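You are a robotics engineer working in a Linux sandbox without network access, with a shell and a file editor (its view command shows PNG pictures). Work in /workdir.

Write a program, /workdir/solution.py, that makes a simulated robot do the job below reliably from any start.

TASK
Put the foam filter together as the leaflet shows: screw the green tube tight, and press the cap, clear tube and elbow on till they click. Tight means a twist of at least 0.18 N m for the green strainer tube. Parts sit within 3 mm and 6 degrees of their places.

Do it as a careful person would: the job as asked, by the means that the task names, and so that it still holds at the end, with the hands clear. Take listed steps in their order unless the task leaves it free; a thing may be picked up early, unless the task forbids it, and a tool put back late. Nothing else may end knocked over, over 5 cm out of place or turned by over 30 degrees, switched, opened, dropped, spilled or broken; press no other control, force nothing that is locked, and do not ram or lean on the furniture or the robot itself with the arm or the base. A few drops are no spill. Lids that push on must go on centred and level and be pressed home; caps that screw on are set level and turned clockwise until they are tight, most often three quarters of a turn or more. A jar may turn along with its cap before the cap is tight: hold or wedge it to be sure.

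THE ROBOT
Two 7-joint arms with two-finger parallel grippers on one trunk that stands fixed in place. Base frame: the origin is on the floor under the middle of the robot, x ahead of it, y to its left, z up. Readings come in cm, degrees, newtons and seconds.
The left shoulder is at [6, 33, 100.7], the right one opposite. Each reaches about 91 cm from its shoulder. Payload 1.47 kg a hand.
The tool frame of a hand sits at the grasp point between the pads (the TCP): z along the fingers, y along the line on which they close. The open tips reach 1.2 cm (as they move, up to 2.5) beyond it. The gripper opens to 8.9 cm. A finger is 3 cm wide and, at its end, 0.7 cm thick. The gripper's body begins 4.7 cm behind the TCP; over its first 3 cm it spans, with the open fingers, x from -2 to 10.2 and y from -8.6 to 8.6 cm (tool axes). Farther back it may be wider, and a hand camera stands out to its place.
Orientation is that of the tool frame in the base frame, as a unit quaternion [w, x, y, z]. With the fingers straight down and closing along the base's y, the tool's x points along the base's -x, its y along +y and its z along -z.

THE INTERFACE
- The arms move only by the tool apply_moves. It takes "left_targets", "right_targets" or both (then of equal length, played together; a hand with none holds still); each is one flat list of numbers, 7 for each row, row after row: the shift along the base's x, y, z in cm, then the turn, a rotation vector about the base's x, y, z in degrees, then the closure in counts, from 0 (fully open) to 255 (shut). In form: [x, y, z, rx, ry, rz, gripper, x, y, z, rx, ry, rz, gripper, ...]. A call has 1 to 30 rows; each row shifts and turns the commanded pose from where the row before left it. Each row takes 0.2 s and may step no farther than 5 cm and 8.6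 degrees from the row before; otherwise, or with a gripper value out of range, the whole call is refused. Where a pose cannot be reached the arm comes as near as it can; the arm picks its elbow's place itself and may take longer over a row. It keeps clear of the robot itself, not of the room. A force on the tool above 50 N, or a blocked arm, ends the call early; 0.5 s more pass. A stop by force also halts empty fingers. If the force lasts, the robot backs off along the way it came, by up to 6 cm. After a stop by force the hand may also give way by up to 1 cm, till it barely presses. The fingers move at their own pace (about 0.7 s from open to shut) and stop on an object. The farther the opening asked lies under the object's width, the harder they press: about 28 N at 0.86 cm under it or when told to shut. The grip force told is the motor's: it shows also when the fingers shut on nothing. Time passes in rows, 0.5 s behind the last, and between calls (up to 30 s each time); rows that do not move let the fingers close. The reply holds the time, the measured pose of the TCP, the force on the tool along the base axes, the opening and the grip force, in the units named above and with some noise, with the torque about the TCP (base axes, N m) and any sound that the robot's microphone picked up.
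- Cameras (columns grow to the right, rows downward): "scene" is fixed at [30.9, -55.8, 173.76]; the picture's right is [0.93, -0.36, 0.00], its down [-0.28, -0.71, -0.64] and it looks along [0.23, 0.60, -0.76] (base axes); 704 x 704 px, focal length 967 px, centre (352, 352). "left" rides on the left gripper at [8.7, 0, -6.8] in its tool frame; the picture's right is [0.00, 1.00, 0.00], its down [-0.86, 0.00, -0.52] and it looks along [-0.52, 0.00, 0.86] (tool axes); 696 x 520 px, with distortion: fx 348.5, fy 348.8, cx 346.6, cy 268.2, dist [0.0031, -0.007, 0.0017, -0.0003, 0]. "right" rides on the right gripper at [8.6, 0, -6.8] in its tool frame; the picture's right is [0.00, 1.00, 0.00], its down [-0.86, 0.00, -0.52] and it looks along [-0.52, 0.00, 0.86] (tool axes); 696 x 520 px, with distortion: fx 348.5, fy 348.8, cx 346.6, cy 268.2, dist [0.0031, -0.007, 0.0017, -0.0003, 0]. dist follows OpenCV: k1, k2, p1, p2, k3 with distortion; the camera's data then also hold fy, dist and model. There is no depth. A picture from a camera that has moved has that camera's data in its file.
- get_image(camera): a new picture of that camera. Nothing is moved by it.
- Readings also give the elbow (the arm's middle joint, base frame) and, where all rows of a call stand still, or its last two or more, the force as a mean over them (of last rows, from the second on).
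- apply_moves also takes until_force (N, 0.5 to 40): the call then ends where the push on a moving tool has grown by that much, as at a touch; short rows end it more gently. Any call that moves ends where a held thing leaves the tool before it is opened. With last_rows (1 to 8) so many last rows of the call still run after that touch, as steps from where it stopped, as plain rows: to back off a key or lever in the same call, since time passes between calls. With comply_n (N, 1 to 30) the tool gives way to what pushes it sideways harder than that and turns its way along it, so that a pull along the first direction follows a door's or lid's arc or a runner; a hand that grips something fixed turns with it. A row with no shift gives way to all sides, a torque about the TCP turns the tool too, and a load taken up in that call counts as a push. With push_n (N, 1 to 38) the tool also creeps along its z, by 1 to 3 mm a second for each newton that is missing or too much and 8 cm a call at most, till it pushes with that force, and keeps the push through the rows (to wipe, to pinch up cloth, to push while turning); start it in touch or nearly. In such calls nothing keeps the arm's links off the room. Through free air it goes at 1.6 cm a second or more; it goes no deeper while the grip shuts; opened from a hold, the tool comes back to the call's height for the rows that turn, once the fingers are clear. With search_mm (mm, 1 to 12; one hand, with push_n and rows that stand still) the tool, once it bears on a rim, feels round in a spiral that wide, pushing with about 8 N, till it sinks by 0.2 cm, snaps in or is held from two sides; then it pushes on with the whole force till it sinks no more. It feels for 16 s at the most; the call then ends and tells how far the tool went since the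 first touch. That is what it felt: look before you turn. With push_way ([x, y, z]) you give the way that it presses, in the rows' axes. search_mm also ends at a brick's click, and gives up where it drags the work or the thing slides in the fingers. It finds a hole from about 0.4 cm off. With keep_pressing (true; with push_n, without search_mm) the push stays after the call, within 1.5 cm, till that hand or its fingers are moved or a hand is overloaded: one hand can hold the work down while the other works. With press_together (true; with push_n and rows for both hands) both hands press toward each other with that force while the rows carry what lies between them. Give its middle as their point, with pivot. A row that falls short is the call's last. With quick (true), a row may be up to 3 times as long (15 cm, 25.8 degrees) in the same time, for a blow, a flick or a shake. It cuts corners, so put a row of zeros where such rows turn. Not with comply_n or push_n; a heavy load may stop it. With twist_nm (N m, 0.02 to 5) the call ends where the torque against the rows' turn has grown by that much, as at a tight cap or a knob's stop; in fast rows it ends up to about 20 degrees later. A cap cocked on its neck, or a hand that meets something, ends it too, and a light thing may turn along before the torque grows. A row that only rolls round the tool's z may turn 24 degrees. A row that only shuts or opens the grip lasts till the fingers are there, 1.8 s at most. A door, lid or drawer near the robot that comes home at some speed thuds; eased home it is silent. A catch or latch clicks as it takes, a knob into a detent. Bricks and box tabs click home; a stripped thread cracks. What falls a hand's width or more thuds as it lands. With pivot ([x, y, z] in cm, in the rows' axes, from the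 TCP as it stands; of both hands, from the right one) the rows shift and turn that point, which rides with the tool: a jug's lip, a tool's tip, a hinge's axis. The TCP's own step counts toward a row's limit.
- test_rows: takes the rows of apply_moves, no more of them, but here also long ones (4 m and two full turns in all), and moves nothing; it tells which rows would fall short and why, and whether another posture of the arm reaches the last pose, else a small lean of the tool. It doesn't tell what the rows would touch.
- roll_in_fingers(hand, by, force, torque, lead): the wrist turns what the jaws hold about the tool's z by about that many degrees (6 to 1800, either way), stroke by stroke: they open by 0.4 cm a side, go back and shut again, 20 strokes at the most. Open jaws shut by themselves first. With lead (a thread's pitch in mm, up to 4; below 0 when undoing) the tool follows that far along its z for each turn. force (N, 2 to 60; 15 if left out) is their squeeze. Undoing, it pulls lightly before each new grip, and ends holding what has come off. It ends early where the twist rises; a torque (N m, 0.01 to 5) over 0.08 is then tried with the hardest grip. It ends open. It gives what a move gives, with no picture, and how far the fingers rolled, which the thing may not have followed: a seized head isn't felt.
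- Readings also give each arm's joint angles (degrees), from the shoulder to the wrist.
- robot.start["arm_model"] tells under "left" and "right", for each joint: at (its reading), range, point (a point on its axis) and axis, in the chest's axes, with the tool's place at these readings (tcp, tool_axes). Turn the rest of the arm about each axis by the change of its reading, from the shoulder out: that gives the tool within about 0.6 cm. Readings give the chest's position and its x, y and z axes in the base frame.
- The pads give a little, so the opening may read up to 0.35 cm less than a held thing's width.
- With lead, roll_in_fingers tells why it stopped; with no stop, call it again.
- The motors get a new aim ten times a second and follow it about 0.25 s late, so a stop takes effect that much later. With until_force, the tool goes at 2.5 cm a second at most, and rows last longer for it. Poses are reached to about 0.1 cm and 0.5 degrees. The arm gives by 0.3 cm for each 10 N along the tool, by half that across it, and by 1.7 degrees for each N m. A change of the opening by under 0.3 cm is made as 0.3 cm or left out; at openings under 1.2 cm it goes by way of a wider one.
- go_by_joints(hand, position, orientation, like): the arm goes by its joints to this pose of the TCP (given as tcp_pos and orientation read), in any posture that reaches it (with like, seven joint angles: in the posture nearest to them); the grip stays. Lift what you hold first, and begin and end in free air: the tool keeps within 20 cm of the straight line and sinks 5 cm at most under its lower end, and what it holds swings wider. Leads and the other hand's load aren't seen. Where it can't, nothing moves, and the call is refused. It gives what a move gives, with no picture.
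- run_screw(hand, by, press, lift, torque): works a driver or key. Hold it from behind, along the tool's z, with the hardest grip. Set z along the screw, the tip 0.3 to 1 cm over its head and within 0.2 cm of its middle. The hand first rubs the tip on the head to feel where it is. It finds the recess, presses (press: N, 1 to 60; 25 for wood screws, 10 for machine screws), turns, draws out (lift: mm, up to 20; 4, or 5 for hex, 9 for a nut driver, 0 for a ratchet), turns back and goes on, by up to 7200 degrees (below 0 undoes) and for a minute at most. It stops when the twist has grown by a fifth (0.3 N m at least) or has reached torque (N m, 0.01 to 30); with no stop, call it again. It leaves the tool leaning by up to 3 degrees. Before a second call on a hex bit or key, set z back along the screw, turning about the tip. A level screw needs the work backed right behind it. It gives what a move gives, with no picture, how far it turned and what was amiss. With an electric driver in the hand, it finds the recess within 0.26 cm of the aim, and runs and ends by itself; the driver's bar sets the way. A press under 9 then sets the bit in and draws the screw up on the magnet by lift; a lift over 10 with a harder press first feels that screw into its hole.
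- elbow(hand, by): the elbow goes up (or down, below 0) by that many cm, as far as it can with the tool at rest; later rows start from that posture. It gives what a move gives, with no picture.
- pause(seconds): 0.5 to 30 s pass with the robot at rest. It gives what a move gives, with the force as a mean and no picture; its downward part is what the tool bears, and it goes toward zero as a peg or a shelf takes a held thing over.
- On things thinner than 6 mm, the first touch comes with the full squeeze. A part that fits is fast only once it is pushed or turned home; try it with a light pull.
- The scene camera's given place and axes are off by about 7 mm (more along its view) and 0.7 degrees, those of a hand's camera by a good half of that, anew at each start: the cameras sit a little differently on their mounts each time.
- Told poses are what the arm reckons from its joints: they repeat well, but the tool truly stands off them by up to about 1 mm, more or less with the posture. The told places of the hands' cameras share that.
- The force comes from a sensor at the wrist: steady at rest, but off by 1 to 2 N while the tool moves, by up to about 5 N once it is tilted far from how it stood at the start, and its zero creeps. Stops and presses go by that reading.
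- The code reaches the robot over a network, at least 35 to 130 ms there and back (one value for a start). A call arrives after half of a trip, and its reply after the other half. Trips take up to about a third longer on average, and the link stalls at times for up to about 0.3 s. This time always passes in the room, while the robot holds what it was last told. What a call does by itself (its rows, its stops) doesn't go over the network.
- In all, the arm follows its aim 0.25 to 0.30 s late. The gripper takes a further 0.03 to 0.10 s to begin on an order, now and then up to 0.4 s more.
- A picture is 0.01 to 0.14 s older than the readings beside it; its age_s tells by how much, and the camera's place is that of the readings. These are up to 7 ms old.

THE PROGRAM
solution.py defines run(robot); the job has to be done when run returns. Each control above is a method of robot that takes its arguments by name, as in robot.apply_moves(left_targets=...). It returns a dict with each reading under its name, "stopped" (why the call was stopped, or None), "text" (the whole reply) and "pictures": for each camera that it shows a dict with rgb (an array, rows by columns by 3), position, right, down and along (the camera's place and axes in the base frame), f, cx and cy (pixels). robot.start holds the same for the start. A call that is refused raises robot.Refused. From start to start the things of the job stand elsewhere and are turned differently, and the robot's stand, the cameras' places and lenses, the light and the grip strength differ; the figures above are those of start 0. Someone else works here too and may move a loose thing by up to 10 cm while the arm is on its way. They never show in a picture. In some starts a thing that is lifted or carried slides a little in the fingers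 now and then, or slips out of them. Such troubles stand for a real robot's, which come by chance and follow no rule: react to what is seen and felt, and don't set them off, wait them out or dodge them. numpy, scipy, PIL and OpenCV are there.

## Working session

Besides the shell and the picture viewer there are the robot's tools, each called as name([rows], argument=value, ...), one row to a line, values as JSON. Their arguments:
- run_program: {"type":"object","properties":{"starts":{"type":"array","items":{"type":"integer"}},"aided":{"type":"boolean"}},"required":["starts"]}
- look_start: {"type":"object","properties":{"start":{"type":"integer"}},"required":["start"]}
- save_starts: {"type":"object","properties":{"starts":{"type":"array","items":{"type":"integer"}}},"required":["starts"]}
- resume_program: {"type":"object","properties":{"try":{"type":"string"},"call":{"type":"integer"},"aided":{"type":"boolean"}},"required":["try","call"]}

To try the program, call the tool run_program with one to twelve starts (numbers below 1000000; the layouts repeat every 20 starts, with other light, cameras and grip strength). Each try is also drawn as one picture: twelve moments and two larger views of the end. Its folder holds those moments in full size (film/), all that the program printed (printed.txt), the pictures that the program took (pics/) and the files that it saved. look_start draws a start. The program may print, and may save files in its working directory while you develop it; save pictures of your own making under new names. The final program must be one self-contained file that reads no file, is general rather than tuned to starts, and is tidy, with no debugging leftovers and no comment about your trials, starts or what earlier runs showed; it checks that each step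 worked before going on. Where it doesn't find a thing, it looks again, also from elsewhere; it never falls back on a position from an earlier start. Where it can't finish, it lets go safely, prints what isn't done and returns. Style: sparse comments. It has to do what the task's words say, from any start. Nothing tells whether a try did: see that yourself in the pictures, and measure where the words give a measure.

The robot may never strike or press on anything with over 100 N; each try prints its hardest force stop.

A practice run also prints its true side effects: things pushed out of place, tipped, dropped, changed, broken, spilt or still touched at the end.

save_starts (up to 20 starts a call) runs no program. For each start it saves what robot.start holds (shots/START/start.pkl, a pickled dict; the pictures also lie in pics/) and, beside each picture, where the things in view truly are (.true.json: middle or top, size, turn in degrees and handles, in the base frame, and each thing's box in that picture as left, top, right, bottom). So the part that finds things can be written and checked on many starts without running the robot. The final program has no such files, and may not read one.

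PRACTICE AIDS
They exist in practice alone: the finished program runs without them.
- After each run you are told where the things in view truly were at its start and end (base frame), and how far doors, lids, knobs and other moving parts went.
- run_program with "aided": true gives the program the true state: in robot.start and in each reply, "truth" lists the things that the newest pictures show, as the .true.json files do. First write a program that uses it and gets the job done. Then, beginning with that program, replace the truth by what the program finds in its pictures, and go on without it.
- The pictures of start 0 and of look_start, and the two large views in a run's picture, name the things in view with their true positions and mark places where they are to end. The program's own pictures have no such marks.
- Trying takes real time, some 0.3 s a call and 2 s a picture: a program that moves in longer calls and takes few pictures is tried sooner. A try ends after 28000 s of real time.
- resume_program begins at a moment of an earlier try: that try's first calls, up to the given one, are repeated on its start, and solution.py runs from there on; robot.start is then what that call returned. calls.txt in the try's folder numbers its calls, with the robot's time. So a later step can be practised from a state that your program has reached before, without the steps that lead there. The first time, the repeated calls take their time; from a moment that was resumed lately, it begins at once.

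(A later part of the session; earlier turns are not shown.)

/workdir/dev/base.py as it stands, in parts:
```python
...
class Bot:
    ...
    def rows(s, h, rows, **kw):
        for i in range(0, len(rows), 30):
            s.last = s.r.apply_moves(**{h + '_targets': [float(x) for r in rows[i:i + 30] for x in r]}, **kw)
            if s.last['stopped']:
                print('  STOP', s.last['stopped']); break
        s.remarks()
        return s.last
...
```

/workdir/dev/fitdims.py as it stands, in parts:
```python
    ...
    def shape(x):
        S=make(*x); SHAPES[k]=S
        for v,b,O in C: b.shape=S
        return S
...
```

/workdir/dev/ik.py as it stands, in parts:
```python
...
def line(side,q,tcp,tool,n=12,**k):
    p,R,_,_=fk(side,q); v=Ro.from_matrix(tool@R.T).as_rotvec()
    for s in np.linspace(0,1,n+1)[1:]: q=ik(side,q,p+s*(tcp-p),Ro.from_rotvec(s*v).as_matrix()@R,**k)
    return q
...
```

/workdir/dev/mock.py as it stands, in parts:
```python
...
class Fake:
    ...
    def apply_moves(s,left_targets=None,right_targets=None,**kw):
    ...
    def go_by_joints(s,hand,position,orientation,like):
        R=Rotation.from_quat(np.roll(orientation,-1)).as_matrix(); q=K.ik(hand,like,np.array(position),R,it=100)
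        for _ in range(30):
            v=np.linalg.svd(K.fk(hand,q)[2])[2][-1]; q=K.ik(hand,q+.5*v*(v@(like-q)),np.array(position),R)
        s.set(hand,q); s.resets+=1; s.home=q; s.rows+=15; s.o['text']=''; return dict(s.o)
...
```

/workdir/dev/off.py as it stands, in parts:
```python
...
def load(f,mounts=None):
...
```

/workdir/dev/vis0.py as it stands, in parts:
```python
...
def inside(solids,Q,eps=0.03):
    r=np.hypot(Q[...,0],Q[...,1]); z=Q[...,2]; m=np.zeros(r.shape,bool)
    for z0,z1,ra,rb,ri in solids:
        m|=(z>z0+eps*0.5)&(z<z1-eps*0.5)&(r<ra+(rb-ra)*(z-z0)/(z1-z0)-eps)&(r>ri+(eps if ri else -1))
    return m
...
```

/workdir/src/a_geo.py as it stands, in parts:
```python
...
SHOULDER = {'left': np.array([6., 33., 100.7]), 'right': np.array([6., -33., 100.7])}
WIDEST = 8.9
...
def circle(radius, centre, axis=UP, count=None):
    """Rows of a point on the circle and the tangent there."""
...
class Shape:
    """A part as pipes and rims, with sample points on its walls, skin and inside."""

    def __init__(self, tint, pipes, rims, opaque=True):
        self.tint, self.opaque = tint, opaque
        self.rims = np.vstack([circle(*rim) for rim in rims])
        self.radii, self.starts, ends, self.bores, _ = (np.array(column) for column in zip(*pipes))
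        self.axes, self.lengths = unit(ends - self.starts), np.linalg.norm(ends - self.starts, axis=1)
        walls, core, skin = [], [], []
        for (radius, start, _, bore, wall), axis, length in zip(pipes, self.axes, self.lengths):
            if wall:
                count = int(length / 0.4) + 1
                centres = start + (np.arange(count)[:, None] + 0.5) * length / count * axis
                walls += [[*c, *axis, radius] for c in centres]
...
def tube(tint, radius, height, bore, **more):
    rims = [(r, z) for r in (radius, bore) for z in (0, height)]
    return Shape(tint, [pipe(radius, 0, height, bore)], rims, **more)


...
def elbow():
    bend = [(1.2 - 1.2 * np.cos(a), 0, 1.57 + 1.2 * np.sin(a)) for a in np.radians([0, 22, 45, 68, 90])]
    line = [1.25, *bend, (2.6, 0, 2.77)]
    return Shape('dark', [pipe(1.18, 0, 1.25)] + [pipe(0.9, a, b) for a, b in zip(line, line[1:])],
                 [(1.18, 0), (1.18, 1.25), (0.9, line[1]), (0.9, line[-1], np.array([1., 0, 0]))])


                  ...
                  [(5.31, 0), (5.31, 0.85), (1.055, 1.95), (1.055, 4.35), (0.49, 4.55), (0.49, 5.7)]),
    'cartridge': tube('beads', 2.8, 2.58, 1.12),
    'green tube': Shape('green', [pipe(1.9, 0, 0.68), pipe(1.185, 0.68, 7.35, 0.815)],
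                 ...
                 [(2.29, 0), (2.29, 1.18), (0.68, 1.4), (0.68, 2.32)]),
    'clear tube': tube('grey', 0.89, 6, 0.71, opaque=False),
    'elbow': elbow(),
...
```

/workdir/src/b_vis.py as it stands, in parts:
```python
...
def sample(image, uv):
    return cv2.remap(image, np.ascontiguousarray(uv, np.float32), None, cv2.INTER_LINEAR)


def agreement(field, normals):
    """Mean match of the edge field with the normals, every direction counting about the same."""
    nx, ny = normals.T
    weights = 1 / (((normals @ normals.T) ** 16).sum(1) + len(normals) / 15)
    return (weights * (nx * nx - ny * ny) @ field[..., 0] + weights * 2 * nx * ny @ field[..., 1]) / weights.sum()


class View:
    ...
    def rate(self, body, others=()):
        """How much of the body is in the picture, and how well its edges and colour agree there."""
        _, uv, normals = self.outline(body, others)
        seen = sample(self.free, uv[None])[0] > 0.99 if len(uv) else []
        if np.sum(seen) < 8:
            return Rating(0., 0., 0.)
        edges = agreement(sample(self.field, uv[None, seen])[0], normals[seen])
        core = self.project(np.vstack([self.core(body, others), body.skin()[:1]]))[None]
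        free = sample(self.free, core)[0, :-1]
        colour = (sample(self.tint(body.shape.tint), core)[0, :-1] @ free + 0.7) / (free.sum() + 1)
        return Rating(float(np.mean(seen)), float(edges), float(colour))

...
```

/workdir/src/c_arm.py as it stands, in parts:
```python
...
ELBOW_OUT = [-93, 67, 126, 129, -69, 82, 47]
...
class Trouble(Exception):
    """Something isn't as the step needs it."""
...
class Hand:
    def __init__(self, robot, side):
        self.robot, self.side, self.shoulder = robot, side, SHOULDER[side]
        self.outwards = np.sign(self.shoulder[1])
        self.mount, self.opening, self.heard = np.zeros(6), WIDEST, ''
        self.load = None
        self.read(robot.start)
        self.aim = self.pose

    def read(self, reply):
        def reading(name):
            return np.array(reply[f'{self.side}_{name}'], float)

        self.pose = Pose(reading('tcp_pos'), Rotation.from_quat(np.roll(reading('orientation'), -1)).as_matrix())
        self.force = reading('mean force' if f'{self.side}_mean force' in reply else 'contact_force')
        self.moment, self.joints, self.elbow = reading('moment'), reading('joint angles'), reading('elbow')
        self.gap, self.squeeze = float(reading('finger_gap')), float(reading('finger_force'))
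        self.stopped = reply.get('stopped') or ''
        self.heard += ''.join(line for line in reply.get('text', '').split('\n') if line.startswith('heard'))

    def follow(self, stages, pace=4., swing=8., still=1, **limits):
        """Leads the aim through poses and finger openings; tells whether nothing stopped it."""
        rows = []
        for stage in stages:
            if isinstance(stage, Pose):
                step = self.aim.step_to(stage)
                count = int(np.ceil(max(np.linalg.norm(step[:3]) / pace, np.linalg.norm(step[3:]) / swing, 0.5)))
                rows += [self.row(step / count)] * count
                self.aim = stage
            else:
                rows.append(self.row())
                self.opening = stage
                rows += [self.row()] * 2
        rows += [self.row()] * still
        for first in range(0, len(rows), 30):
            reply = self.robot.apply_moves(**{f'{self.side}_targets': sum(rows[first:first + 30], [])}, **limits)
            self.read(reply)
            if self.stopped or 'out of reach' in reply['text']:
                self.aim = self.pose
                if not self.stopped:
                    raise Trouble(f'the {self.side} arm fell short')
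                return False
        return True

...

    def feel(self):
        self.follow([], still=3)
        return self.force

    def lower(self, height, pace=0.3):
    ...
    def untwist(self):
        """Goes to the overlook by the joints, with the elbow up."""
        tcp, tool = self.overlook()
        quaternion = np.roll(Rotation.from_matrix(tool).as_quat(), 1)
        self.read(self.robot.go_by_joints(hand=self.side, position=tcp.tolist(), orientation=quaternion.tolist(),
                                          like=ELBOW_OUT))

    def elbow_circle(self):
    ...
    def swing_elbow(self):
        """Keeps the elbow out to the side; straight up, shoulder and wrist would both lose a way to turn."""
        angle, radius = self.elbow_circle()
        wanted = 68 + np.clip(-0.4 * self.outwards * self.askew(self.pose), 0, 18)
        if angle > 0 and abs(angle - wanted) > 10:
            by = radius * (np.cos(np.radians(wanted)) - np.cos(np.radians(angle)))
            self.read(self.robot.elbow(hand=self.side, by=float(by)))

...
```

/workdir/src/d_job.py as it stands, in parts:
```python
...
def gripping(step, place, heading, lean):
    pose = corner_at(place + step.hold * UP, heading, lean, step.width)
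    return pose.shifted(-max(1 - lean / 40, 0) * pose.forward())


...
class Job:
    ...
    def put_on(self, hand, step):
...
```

View /workdir/start0/pics/000_scene.png

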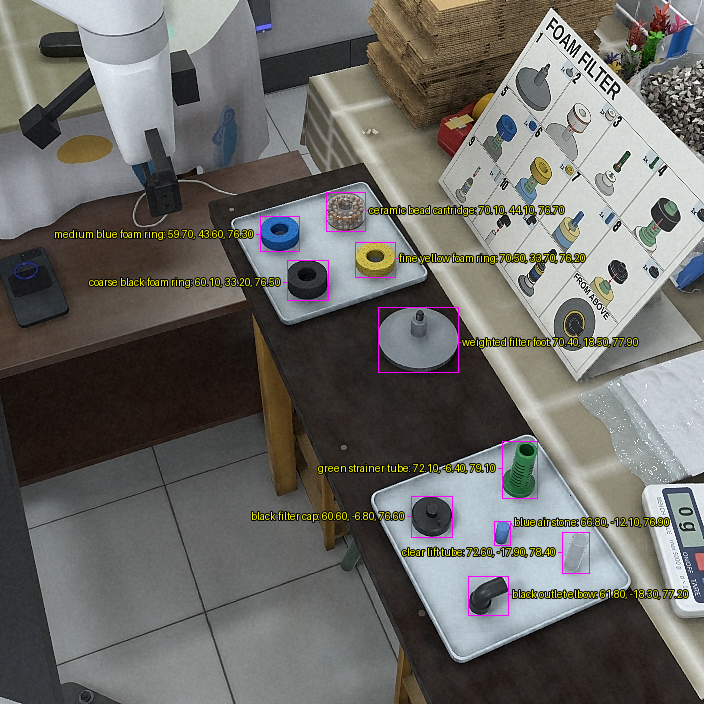

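```bash
cd /workdir && cat > dev/stats.py <<'E'
import sys,re,glob,collections,numpy as np
S=collections.defaultdict(list)
for f in sum((glob.glob(f'/workdir/runs/{p}*/log.txt') for p in sys.argv[1:]),[]):
    ctx={}
    for l in open(f):
        m=re.match(r'\s*\d+ c\d+( +)(\w+)',l)
        if not m: continue
        d=len(m[1]); ctx[d]=m[2]
        if m[2]!='match': continue
        k=re.search(r'match \((.*?)\) \(<([a-z ]+) \[.*?(ERR\??) \[(.*?)\].*R\[(.*?)\]',l)
        if not k: continue
        e=np.array(k[4].split(),float); r=np.array(k[5].split(),float); mer=r[1]*r[2]*np.clip((r[0]-.2)/.5,0,1)
        S[(ctx.get(d-1,'?'),len(k[1].split()),k[2],'ok' if np.linalg.norm(e[:2])<1 else 'FALSE')].append((mer,np.linalg.norm(e[:2]),e[2]))
for k in sorted(S):
    a=np.array(S[k]); print(*k,len(a),'merit %.2f %.2f %.2f'%(a[:,0].min(),np.median(a[:,0]),a[:,0].max()),'xy %.2f z %.2f..%.2f'%(a[:,1].max(),a[:,2].min(),a[:,2].max()))
E
python3 dev/stats.py 011 012; grep -n "screw" runs/012_start22/log.txt | head; awk '/ screw /{p=1} p{print} /inspect/{if(p)exit}' runs/012_start22/log.txt | tail -32 | cut -c1-150
```

```text
calibrate 1 air stone ok 9 merit 0.52 0.73 0.77 xy 0.73 z -0.48..0.03
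calibrate 1 black ring FALSE 3 merit 0.39 0.40 0.42 xy 39.73 z -0.55..-0.24
calibrate 1 cap ok 6 merit 0.60 0.64 0.65 xy 0.52 z -0.84..-0.11
calibrate 1 elbow ok 9 merit 0.56 0.61 0.69 xy 0.59 z -0.72..-0.01
calibrate 1 foot ok 2 merit 0.68 0.70 0.71 xy 0.48 z -0.58..-0.44
calibrate 1 green tube ok 9 merit 0.68 0.76 0.84 xy 0.49 z -1.05..-0.13
inspect 2 air stone ok 6 merit 0.36 0.46 0.58 xy 0.28 z -0.22..0.94
inspect 2 black ring ok 6 merit 0.63 0.73 0.80 xy 0.20 z -0.05..0.02
inspect 2 blue ring ok 6 merit 0.73 0.80 0.84 xy 0.17 z 0.02..0.11
inspect 2 cap ok 18 merit 0.62 0.69 0.74 xy 0.22 z -0.02..0.16
inspect 2 cartridge ok 10 merit 0.42 0.54 0.61 xy 0.21 z -0.29..-0.15
inspect 2 clear tube ok 10 merit 0.82 0.86 0.89 xy 0.20 z -0.07..0.10
inspect 2 elbow ok 8 merit 0.50 0.52 0.55 xy 0.24 z 0.02..0.12
inspect 2 green tube ok 16 merit 0.72 0.80 0.85 xy 0.21 z -0.05..0.15
inspect 2 yellow ring ok 6 merit 0.76 0.81 0.83 xy 0.11 z -0.00..0.12
match 1 black ring ok 6 merit 0.71 0.75 0.81 xy 0.67 z -0.41..0.86
match 1 blue ring ok 9 merit 0.61 0.87 0.92 xy 0.75 z -0.79..0.86
match 1 cartridge ok 9 merit 0.38 0.53 0.67 xy 0.94 z -0.55..0.67
match 1 foot ok 3 merit 0.64 0.71 0.77 xy 0.71 z -0.30..0.62
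match 1 yellow ring ok 9 merit 0.80 0.85 0.88 xy 0.86 z -0.89..0.78
pick 1 air stone ok 6 merit 0.34 0.66 0.69 xy 0.18 z -0.14..0.13
pick 1 black ring ok 6 merit 0.57 0.70 0.75 xy 0.11 z -0.16..0.16
pick 1 blue ring ok 6 merit 0.66 0.75 0.79 xy 0.15 z -0.03..0.10
pick 1 cap ok 6 merit 0.52 0.66 0.77 xy 0.21 z 0.03..0.12
pick 1 cartridge ok 11 merit 0.23 0.40 0.66 xy 0.23 z -0.62..0.18
pick 1 clear tube ok 5 merit 0.36 0.50 0.57 xy 0.16 z -0.60..0.09
pick 1 elbow ok 5 merit 0.21 0.59 0.68 xy 0.23 z -0.05..1.04
pick 1 green tube ok 10 merit 0.43 0.71 0.78 xy 0.22 z -0.11..0.09
pick 1 yellow ring ok 6 merit 0.73 0.78 0.81 xy 0.12 z -0.04..0.18
pick 2 air stone ok 6 merit 0.76 0.78 0.82 xy 0.18 z -0.12..0.08
pick 2 black ring ok 6 merit 0.56 0.74 0.80 xy 0.15 z -0.05..0.11
pick 2 blue ring ok 8 merit 0.81 0.84 0.86 xy 0.19 z -0.02..0.10
pick 2 cap ok 6 merit 0.69 0.75 0.79 xy 0.24 z 0.05..0.11
pick 2 cartridge FALSE 3 merit 0.00 0.06 0.18 xy 6.19 z -0.08..0.02
pick 2 cartridge ok 11 merit 0.53 0.59 0.66 xy 0.20 z -0.03..0.16
pick 2 clear tube ok 5 merit 0.42 0.48 0.49 xy 0.23 z -0.12..0.04
pick 2 elbow ok 5 merit 0.67 0.74 0.77 xy 0.16 z -0.01..0.10
pick 2 green tube ok 10 merit 0.85 0.89 0.94 xy 0.26 z -0.08..0.04
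pick 2 yellow ring ok 6 merit 0.78 0.79 0.79 xy 0.17 z 0.01..0.15
put_on 1 air stone ok 18 merit 0.26 0.53 0.68 xy 0.85 z -1.71..0.35
put_on 1 black ring ok 12 merit 0.45 0.63 0.71 xy 0.16 z -0.06..0.22
put_on 1 blue ring ok 12 merit 0.45 0.77 0.82 xy 0.40 z -0.26..0.34
put_on 1 cap ok 12 merit 0.46 0.52 0.67 xy 0.25 z -0.15..0.24
put_on 1 cartridge ok 23 merit 0.26 0.41 0.75 xy 0.16 z -0.15..0.20
put_on 1 clear tube ok 14 merit 0.48 0.70 0.83 xy 0.25 z -1.04..0.15
put_on 1 elbow ok 16 merit 0.17 0.56 0.65 xy 0.36 z -0.04..0.47
put_on 1 green tube ok 20 merit 0.46 0.59 0.69 xy 0.24 z -0.59..0.14
put_on 1 yellow ring ok 14 merit 0.57 0.71 0.77 xy 0.24 z -0.05..0.93
seek 2 air stone ok 1 merit 0.58 0.58 0.58 xy 0.23 z 0.06..0.06
seek 2 black ring FALSE 2 merit 0.09 0.12 0.16 xy 35.12 z -0.18..0.04
seek 2 black ring ok 1 merit 0.78 0.78 0.78 xy 0.06 z 0.09..0.09
seek 2 cap FALSE 3 merit 0.13 0.26 0.27 xy 39.78 z -0.15..0.07
seek 2 cap ok 2 merit 0.63 0.64 0.65 xy 0.09 z -0.01..0.02
seek 2 cartridge FALSE 10 merit 0.03 0.14 0.25 xy 56.93 z -0.09..0.21
seek 2 cartridge ok 9 merit 0.26 0.43 0.54 xy 0.13 z -0.04..0.14
survey 1 air stone FALSE 13 merit 0.22 0.32 0.35 xy 88.29 z -0.02..0.06
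survey 1 air stone ok 13 merit 0.43 0.69 0.76 xy 0.83 z -0.16..0.06
survey 1 black ring FALSE 15 merit 0.17 0.27 0.42 xy 82.87 z -0.29..0.28
survey 1 black ring ok 11 merit 0.66 0.72 0.79 xy 0.80 z -0.59..0.47
survey 1 blue ring FALSE 13 merit 0.01 0.03 0.05 xy 71.18 z -0.15..0.01
survey 1 blue ring ok 13 merit 0.82 0.89 0.92 xy 0.87 z -0.29..0.51
survey 1 cap FALSE 14 merit 0.20 0.30 0.37 xy 85.43 z -0.12..0.12
survey 1 cap ok 12 merit 0.33 0.63 0.68 xy 0.85 z -0.42..0.05
survey 1 cartridge FALSE 13 merit 0.05 0.19 0.36 xy 115.85 z -0.12..0.16
survey 1 cartridge ok 13 merit 0.38 0.49 0.57 xy 0.82 z -0.02..0.40
survey 1 elbow FALSE 13 merit 0.28 0.37 0.44 xy 96.64 z -0.09..0.30
survey 1 elbow ok 13 merit 0.53 0.61 0.67 xy 0.83 z -0.35..0.04
survey 1 foot FALSE 8 merit 0.24 0.25 0.32 xy 63.36 z -0.18..0.04
survey 1 foot ok 18 merit 0.36 0.65 0.75 xy 0.98 z -0.71..0.36
survey 1 green tube FALSE 7 merit 0.01 0.03 0.08 xy 54.55 z -0.11..0.01
survey 1 green tube ok 14 merit 0.65 0.73 0.84 xy 0.83 z -0.65..-0.01
survey 1 yellow ring FALSE 8 merit 0.01 0.02 0.03 xy 100.47 z -0.15..0.07
survey 1 yellow ring ok 13 merit 0.80 0.86 0.94 xy 0.79 z -0.68..0.42
survey 3 clear tube ok 13 merit 0.38 0.41 0.48 xy 0.24 z -0.00..-0.00
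71:   98 c62   screw (green tube)
  173 c90      . [76.3, -1.03, 85.94] F [2.5, 2.6, 7.2] Mz 0.0 gap 2.37 25.7
  176 c91      . [76.06, -0.5, 85.88] F [1.4, 1.5, 6.1] Mz -0.03 gap 2.37 25.4
  180 c92      . [76.27, -1.02, 86.01] F [0.0, 0.5, -0.2] Mz 0.01 gap 3.68 0.0
  181 c93      . [76.27, -1.04, 85.88] F [-0.4, 0.3, 6.6] Mz 0.02 gap 2.41 24.8
  184 c94      . [76.05, -0.49, 85.84] F [2.0, 1.2, 4.5] Mz -0.02 gap 2.41 24.4
  188 c95      . [76.24, -0.99, 85.97] F [-0.2, 0.2, 0.0] Mz 0.0 gap 3.68 0.1
  190 c96      . [76.26, -1.02, 85.96] F [-0.1, 0.0, 7.0] Mz 0.01 gap 2.37 25.1
  193 c97      . [76.08, -0.44, 85.92] F [1.1, 1.2, 5.8] Mz 0.0 gap 2.37 25.3
  197 c98      . [76.26, -0.96, 85.92] F [-0.1, 0.3, 0.0] Mz 0.0 gap 3.68 0.0
  198 c99      . [76.25, -1.01, 85.93] F [2.1, 2.0, 6.4] Mz -0.02 gap 2.37 25.5
  201 c100      . [76.05, -0.52, 85.93] F [1.0, 1.2, 6.4] Mz -0.05 gap 2.37 25.4
  205 c101      . [76.25, -0.91, 85.96] F [-0.2, 0.5, 0.0] Mz 0.0 gap 3.68 0.0
  207 c102      . [76.27, -1.0, 85.9] F [1.9, 1.9, 6.1] Mz 0.01 gap 2.37 24.5
  210 c103      . [76.03, -0.54, 85.85] F [0.9, 0.8, 6.3] Mz -0.04 gap 2.37 24.5
  213 c104      . [76.25, -0.94, 86.01] F [-0.5, 0.7, 0.1] Mz -0.06 gap 3.68 0.1
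  215 c105      . [76.26, -1.07, 85.93] F [-0.3, 0.7, 6.8] Mz 0.01 gap 2.37 24.9
  218 c106    TEXT stopped in row 10 (right hand): the torque grew by the amount asked; the commanded pose is now the measured one
  218 c106      . [76.1, -0.78, 85.9] F [-0.4, 0.0, 0.4] Mz -0.05 gap 2.37 25.3
  221 c107      . [76.24, -0.85, 85.92] F [-0.7, 0.6, -0.2] Mz -0.05 gap 3.68 0.1
  223 c108      . [76.24, -0.9, 85.83] F [1.1, 1.8, 13.3] Mz 0.0 gap 2.37 26.0
  224 c109      . [76.24, -0.91, 85.83] F [1.18, 1.77, 13.25] Mz 0.0 gap 2.37 26.0
  225 c110      . [76.24, -0.91, 85.83] F [1.07, 1.69, 13.29] Mz 0.01 gap 2.37 26.4
  226 c111      . [76.24, -0.91, 85.83] F [1.01, 1.7, 13.31] Mz -0.01 gap 2.37 25.8
  226 c112      . [76.24, -0.91, 85.83] F [0.9, 1.63, 13.28] Mz 0.0 gap 2.37 26.1
  227 c113      . [76.23, -0.92, 85.83] F [1.6, 1.9, 13.2] Mz 0.26 gap 2.37 25.4
  228 c114      . [76.21, -0.94, 85.83] F [1.3, 1.2, 12.9] Mz 0.23 gap 2.37 26.3
  229 c115      . [76.21, -0.93, 85.82] F [-0.1, -0.1, 13.2] Mz 0.28 gap 2.37 25.9
  230 c116      . [76.34, -0.96, 85.88] F [-0.3, 0.7, -0.3] Mz -0.02 gap 3.68 0.2
  232 c117       . [76.32, -0.95, 85.87] F [-0.35, 0.6, -0.21] Mz -0.01 gap 3.68 0.0
  232 c117    grip (3.67) -> None gap 3.68 0.0 J[ -9.  61.  45.  72. -12.  30. -47.] 
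  233 c118      . [76.28, -0.89, 91.57] F [-0.2, 0.4, -0.3] Mz 0.0 gap 3.68 0.0
  233 c118   inspect (green tube)
```

```bash
cd /workdir && grep -h "SLID\|MOVED" runs/01[012]*/log.txt | cut -c1-200 | head -20; echo; for s in 22 31 36; do grep -h " grip (" runs/012_start$s/log.txt | sed 's/J\[.*//; s/.*grip //; s/-> None//' | tr '\n' ';'; echo; done; grep -h "TEXT" runs/012*/log.txt | sed 's/.*TEXT //; s/[0-9.]\+/N/g' | sort | uniq -c | sort -rn | head -20
```

```text
  291 c160    !! MOVED foot [70.5, 18.5, 77.9] [70.6, 18.8, 77.9] [75.0, 80.8] tilt 0 yaw 20.0 11.0
   49 c18    !! MOVED cartridge [65.9, 28.4, 76.7] [63.2, 29.8, 76.7] [75.4, 78.0] tilt 0 yaw -84.0 -84.0
   66 c32    !! MOVED black ring [56.6, 17.0, 76.5] [56.7, 16.4, 76.5] [75.4, 77.6] tilt 0 yaw -84.0 -85.0
   66 c32    !! MOVED blue ring [55.5, 27.4, 76.3] [55.8, 26.8, 76.3] [75.4, 77.2] tilt 0 yaw -84.0 -85.0
   66 c32    !! MOVED yellow ring [66.9, 18.1, 76.2] [67.0, 17.3, 76.2] [75.4, 77.0] tilt 0 yaw -84.0 -85.0
  233 c122    !! MOVED foot [59.8, 5.7, 77.9] [59.7, 5.4, 77.9] [75.0, 80.8] tilt 0 yaw 152.0 142.0
   81 c47    !! SLID green tube tool [ 0.04 -0.26  0.03] world [ 0.2   0.16 -0.  ] tilt 0 1 gap 2.41 25.5
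   42 c16    !! MOVED cartridge [59.2, 23.4, 76.7] [55.3, 18.3, 76.7] [75.4, 78.0] tilt 0 yaw -75.0 -81.0
   43 c18    !! MOVED cartridge [55.3, 18.3, 76.7] [54.0, 16.5, 76.7] [75.4, 78.0] tilt 0 yaw -81.0 -80.0
   41 c16    !! MOVED cartridge [52.6, 31.3, 76.7] [50.0, 27.8, 76.7] [75.4, 78.0] tilt 0 yaw -97.0 -96.0

(5.20)  gap 5.6 18.4 ;(6.80)  gap 6.8 0.1 ;(1.37)  gap 2.37 25.8 ;(3.67)  gap 3.68 0.0 ;(3.67)  gap 3.68 0.0 ;(5.20)  gap 5.24 0.9 ;(5.53)  gap 5.64 0.0 ;(6.83)  gap 6.84 0.1 ;(5.20)  gap 5.24 1.3 ;(5.53)  gap 5.53 0.1 ;(6.83)  gap 6.84 0.1 ;(5.20)  gap 5.2 1.6 ;(5.53)  gap 5.49 8.1 ;(6.83)  gap 6.84 0.1 ;(1.09)  gap 1.4 17.8 ;(2.74)  gap 2.72 0.0 ;(4.05)  gap 4.56 16.8 ;(5.85)  gap 5.88 0.0 ;(5.85)  gap 5.84 0.1 ;(1.90)  gap 1.92 0.1 ;(1.90)  gap 1.92 0.0 ;(0.99)  gap 1.79 20.1 ;(3.09)  gap 3.12 0.1 ;(0.80)  gap 0.88 0.1 ;(0.80)  gap 0.85 0.0 ;(1.47)  gap 2.37 27.5 ;(3.67)  gap 3.68 0.1 ;(1.80)  gap 1.79 1.3 ;(3.67)  gap 3.68 0.0 ;(3.67)  gap 3.68 0.0 ;
(5.20)  gap 5.48 18.4 ;(6.80)  gap 6.8 0.1 ;(1.37)  gap 2.36 25.1 ;(3.67)  gap 3.68 0.0 ;(3.67)  gap 3.68 0.1 ;(5.20)  gap 5.2 2.2 ;(5.53)  gap 5.48 0.0 ;(6.83)  gap 6.8 0.0 ;(5.20)  gap 5.12 1.9 ;(7.03)  gap 7.0 0.1 ;(5.20)  gap 5.08 2.0 ;(7.03)  gap 7.04 0.1 ;(5.20)  gap 5.2 1.2 ;(5.53)  gap 5.56 0.0 ;(6.83)  gap 6.84 0.0 ;(5.20)  gap 5.2 1.8 ;(5.53)  gap 5.48 0.0 ;(6.83)  gap 6.8 0.1 ;(1.09)  gap 1.44 17.2 ;(2.74)  gap 2.72 0.1 ;(4.05)  gap 4.6 21.2 ;(5.85)  gap 5.88 0.1 ;(5.85)  gap 5.88 0.1 ;(1.90)  gap 1.88 0.1 ;(1.90)  gap 1.88 0.1 ;(0.99)  gap 1.72 21.4 ;(3.09)  gap 3.08 0.0 ;(0.80)  gap 0.72 0.1 ;(0.80)  gap 0.72 0.1 ;(1.47)  gap 2.36 23.2 ;(3.67)  gap 3.68 0.1 ;(1.80)  gap 1.84 0.1 ;(3.67)  gap 3.64 0.1 ;(3.67)  gap 3.64 0.1 ;
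(5.20)  gap 5.47 18.2 ;(6.80)  gap 6.8 0.0 ;(1.37)  gap 2.35 26.0 ;(3.67)  gap 3.67 0.0 ;(3.67)  gap 3.67 0.1 ;(5.20)  gap 5.25 1.2 ;(5.53)  gap 5.47 7.0 ;(6.83)  gap 6.88 0.1 ;(5.20)  gap 5.2 1.0 ;(5.53)  gap 5.47 0.0 ;(6.83)  gap 6.8 0.1 ;(5.20)  gap 5.25 1.4 ;(5.53)  gap 5.47 7.3 ;(6.83)  gap 6.85 0.0 ;(1.09)  gap 1.4 16.5 ;(2.74)  gap 2.73 0.1 ;(4.05)  gap 4.6 16.8 ;(5.85)  gap 5.8 0.1 ;(5.85)  gap 5.88 0.0 ;(1.90)  gap 1.85 0.1 ;(1.90)  gap 1.85 0.1 ;(0.99)  gap 1.75 24.8 ;(3.09)  gap 3.08 0.1 ;(0.80)  gap 0.72 0.0 ;(0.80)  gap 0.72 0.1 ;(1.47)  gap 2.35 27.7 ;(3.67)  gap 3.65 0.0 ;(1.80)  gap 1.8 0.9 ;(3.67)  gap 3.67 0.0 ;(3.67)  gap 3.67 0.0 ;
     30 stopped in row N (left hand): the torque grew by the amount asked; the commanded pose is now the measured one
     21 stopped in row N (left hand): the force on the tool changed by as much as was asked; the commanded pose now lies on the row's line, as far along as the tool got
     16 stopped in row N (right hand): the force on the tool changed by as much as was asked; the commanded pose now lies on the row's line, as far along as the tool got
     10 heard: snap
      5 stopped in row N (left hand): the held thing left the tool; the commanded pose is now the measured one
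      3 stopped in row N (right hand): the torque grew by the amount asked; the commanded pose is now the measured one
      3 left hand out of reach, approached as far as the arm can: row N (row N: the arm can't take that pose from this posture; short by N cm and N degrees)
      1 right hand out of reach, approached as far as the arm can: row N (row N: the arm can't take that pose from this posture; short by N cm and N degrees)
      1 right hand out of reach, approached as far as the arm can: row N (row N: joint N, N at its end (N is at the shoulder); short by N cm and N degrees)
      1 left hand out of reach, approached as far as the arm can: row N (row N: joint N at its end (N is at the shoulder); short by N cm and N degrees)
```

```bash
cd /workdir && python3 - <<'E'
import json,glob,numpy as np
P={}
for n in range(20):
    for f in glob.glob(f'shots/{n}/pics/*.true.json'):
        for t in json.load(open(f))['things']:
            if any(k in t['name'] for k in ('foam ring','cartridge','tube','stone','cap','elbow','foot')): P[n,t['name']]=t['centre']
a=np.array(list(P.values())); print(a.min(0),a.max(0))
import cv2
im=np.full((700,700,3),255,'uint8')
for (n,k),c in P.items(): cv2.circle(im,(int(350-c[1]*5),int(600-c[0]*6)),3,(255,0,0) if 'foot' in k else (0,160,0) if 'ring' in k or 'cartr' in k else (0,0,255),-1)
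for x in range(30,91,10): cv2.line(im,(0,600-6*x),(700,600-6*x),(200,200,200)); cv2.putText(im,str(x),(0,600-6*x),0,.4,(0,0,0))
for y in range(-60,61,20): cv2.line(im,(350-5*y,0),(350-5*y,700),(200,200,200)); cv2.putText(im,str(y),(350-5*y,490),0,.4,(0,0,0))
s=cv2.imread('start0/pics/000_scene.png')[0:390,430:704]
s=cv2.resize(s,None,fx=500/390,fy=500/390,interpolation=cv2.INTER_CUBIC)
cv2.imwrite('/tmp/m.png',np.hstack([im[:500],s]))
E
ls /workdir /workdir/dev /tmp/*.png | head -60
```

```text
[ 40.5 -40.8  76.2] [76.5 47.9 79.1]
/tmp/a.png
/tmp/m.png
/tmp/m0.png
/tmp/m12.png
/tmp/m16.png
/tmp/m2.png
/tmp/m4.png
/tmp/m8.png

/workdir:
__pycache__
build.sh
dev
pics
runs
shots
solution.py
src
start0

/workdir/dev:
base.py
crop.py
dims.py
fitdims.py
hooks.py
ik.py
mock.py
mont.py
off.py
stats.py
vis0.py
```

View /tmp/m.png

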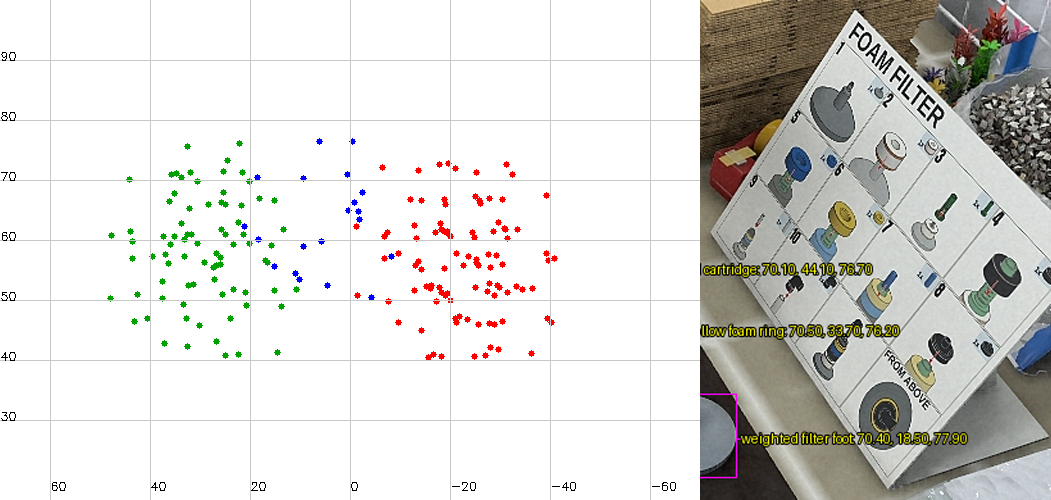

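```bash
cd /workdir && cp -r src /tmp/src_before_recovery && python3 - <<'E'
import re
def sub(path, pairs):
    s=open(path).read()
    for a,b in pairs:
        assert s.count(a)==1,(path,s.count(a),a)
        s=s.replace(a,b)
    open(path,'w').write(s)

sub('src/a_geo.py',[
('''    """A part as pipes and rims, with sample points on its walls, skin and inside."""

    def __init__(self, tint, pipes, rims, opaque=True):
        self.tint, self.opaque = tint, opaque
''','''    """A part as pipes and rims, with sample points on its walls, skin and inside."""

    def __init__(self, tint, pipes, rims, opaque=True, crispness=1.):
        self.tint, self.opaque, self.crispness = tint, opaque, crispness
'''),
("tube('beads', 2.8, 2.58, 1.12)","tube('beads', 2.8, 2.58, 1.12, crispness=0.78)"),
("tube('grey', 0.89, 6, 0.71, opaque=False)","tube('grey', 0.89, 6, 0.71, opaque=False, crispness=0.7)"),
])
sub('src/b_vis.py',[
("edges = agreement(sample(self.field, uv[None, seen])[0], normals[seen])","edges = agreement(sample(self.field, uv[None, seen])[0], normals[seen]) / body.shape.crispness"),
])
sub('src/c_arm.py',[
('''    def __init__(self, robot, side):
        self.robot, self.side, self.shoulder = robot, side, SHOULDER[side]
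        self.outwards = np.sign(self.shoulder[1])
        self.mount, self.opening, self.heard = np.zeros(6), WIDEST, ''
        self.load = None
''','''    def __init__(self, robot, side, sounds):
        self.robot, self.side, self.sounds = robot, side, sounds
        self.shoulder, self.outwards = SHOULDER[side], np.sign(SHOULDER[side][1])
        self.mount, self.opening, self.load = np.zeros(6), WIDEST, None
'''),
('''        self.heard += ''.join(line for line in reply.get('text', '').split('\\n') if line.startswith('heard'))
''','''        self.sounds += [line for line in reply.get('text', '').split('\\n') if line.startswith('heard')]

    def call(self, control, **arguments):
        try:
            reply = getattr(self.robot, control)(**arguments)
        except self.robot.Refused as refusal:
            raise Trouble(f'{control} was refused ({refusal})')
        self.read(reply)
        return reply
'''),
('''            reply = self.robot.apply_moves(**{f'{self.side}_targets': sum(rows[first:first + 30], [])}, **limits)
            self.read(reply)
''','''            reply = self.call('apply_moves', **{f'{self.side}_targets': sum(rows[first:first + 30], [])}, **limits)
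'''),
('''        """Goes to the overlook by the joints, with the elbow up."""''','''        """Goes to the overlook by the joints, with the elbow out."""'''),
('''        self.read(self.robot.go_by_joints(hand=self.side, position=tcp.tolist(), orientation=quaternion.tolist(),
                                          like=ELBOW_OUT))
''','''        self.call('go_by_joints', hand=self.side, position=tcp.tolist(), orientation=quaternion.tolist(), like=ELBOW_OUT)
'''),
("            self.read(self.robot.elbow(hand=self.side, by=float(by)))","            self.call('elbow', hand=self.side, by=float(by))"),
('''    def feel(self):
        self.follow([], still=3)
        return self.force
''','''    def gripping(self):
        return self.squeeze > 0.5 and self.gap > self.opening - 0.25

    def feel(self):
        self.follow([], still=3)
        return self.force
'''),
])
E
grep -n "mean force\|'heard" -r runs/012_start22/calls.txt | head -3; head -c 1500 runs/012_start22/calls.txt; grep -h "heard" runs/0*/log.txt | sed 's/.*TEXT //' | sort | uniq -c; grep -h "hand.squeeze\|pick 1\|lift" /dev/null; python3 - <<'E'
import sys; sys.argv=['x']
exec(open('/workdir/dev/off.py').read())
import collections
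D=collections.defaultdict(list)
for f in sorted(glob.glob('/workdir/runs/012*/snap*put_on.pkl')):
    o=pickle.load(open(f,'rb')); cam=list(o['pictures'])[0]; st=o['state']; D[round(st[cam+'_finger_gap']*2)/2].append(st[cam+'_finger_force'])
for k in sorted(D): print(k,len(D[k]),sorted(D[k])[:8],max(D[k]))
E
```

```text
1 3.2 s go_by_joints
2 6.5 s go_by_joints
3 6.6 s get_image
4 6.8 s get_image
5 22.9 s apply_moves
6 23.0 s get_image
7 26.0 s apply_moves
8 26.1 s get_image
9 28.6 s apply_moves
10 30.7 s apply_moves
11 30.8 s get_image
12 33.9 s apply_moves
13 33.9 s get_image
14 38.2 s apply_moves
15 40.8 s apply_moves
16 40.8 s get_image
17 42.2 s apply_moves
18 42.3 s get_image
19 43.5 s apply_moves
20 45.9 s apply_moves
21 46.9 s apply_moves
22 48.7 s apply_moves
23 50.5 s apply_moves
24 50.6 s get_image
25 53.7 s apply_moves
26 53.8 s get_image
27 55.3 s apply_moves
28 55.4 s get_image
29 56.5 s apply_moves
30 57.5 s apply_moves
31 60.0 s apply_moves
32 62.6 s apply_moves
33 64.2 s apply_moves
34 65.6 s apply_moves
35 66.9 s apply_moves
36 66.9 s get_image
37 68.2 s apply_moves
38 68.3 s get_image
39 71.8 s apply_moves
40 74.1 s apply_moves
41 74.2 s get_image
42 75.5 s apply_moves
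43 75.6 s get_image
44 76.8 s apply_moves
45 79.9 s apply_moves
46 80.9 s apply_moves
47 82.7 s apply_moves
48 84.5 s apply_moves
49 84.6 s get_image
50 86.7 s apply_moves
51 86.8 s get_image
52 88.3 s apply_moves
53 88.4 s get_image
54 89.5 s apply_moves
55 90.5 s apply_moves
56 92.6 s apply_moves
57 94.2 s apply_moves
58 95.6 s apply_moves
59 96.8 s apply_moves
60 96.9 s get_image
61 98.2 s apply_moves
62 98.2 s get_image
63 100.5 s apply_moves
64 103.7 s apply_moves
65 104.7 s apply_moves
66 106.3 s apply_moves
67 109.1 s apply_moves
68 112.9 s apply_moves
69 114.7 s apply_moves
70 117.5 s apply_moves
71      15 heard: snap
1.5 10 [16.3, 16.8, 17.0, 17.0, 17.1, 17.5, 17.5, 17.6] 21.6
2.0 4 [20.4, 21.1, 24.8, 24.9] 24.9
2.5 22 [23.6, 23.7, 23.7, 24.2, 24.6, 24.7, 24.7, 24.7] 27.5
4.5 8 [16.3, 16.5, 16.5, 16.6, 16.6, 16.7, 21.2, 21.8] 21.8
5.0 24 [0.4, 0.4, 0.5, 0.6, 0.6, 0.7, 0.8, 0.8] 1.9
5.5 17 [16.5, 16.6, 16.6, 17.3, 17.5, 17.9, 18.1, 18.2] 19.0
```

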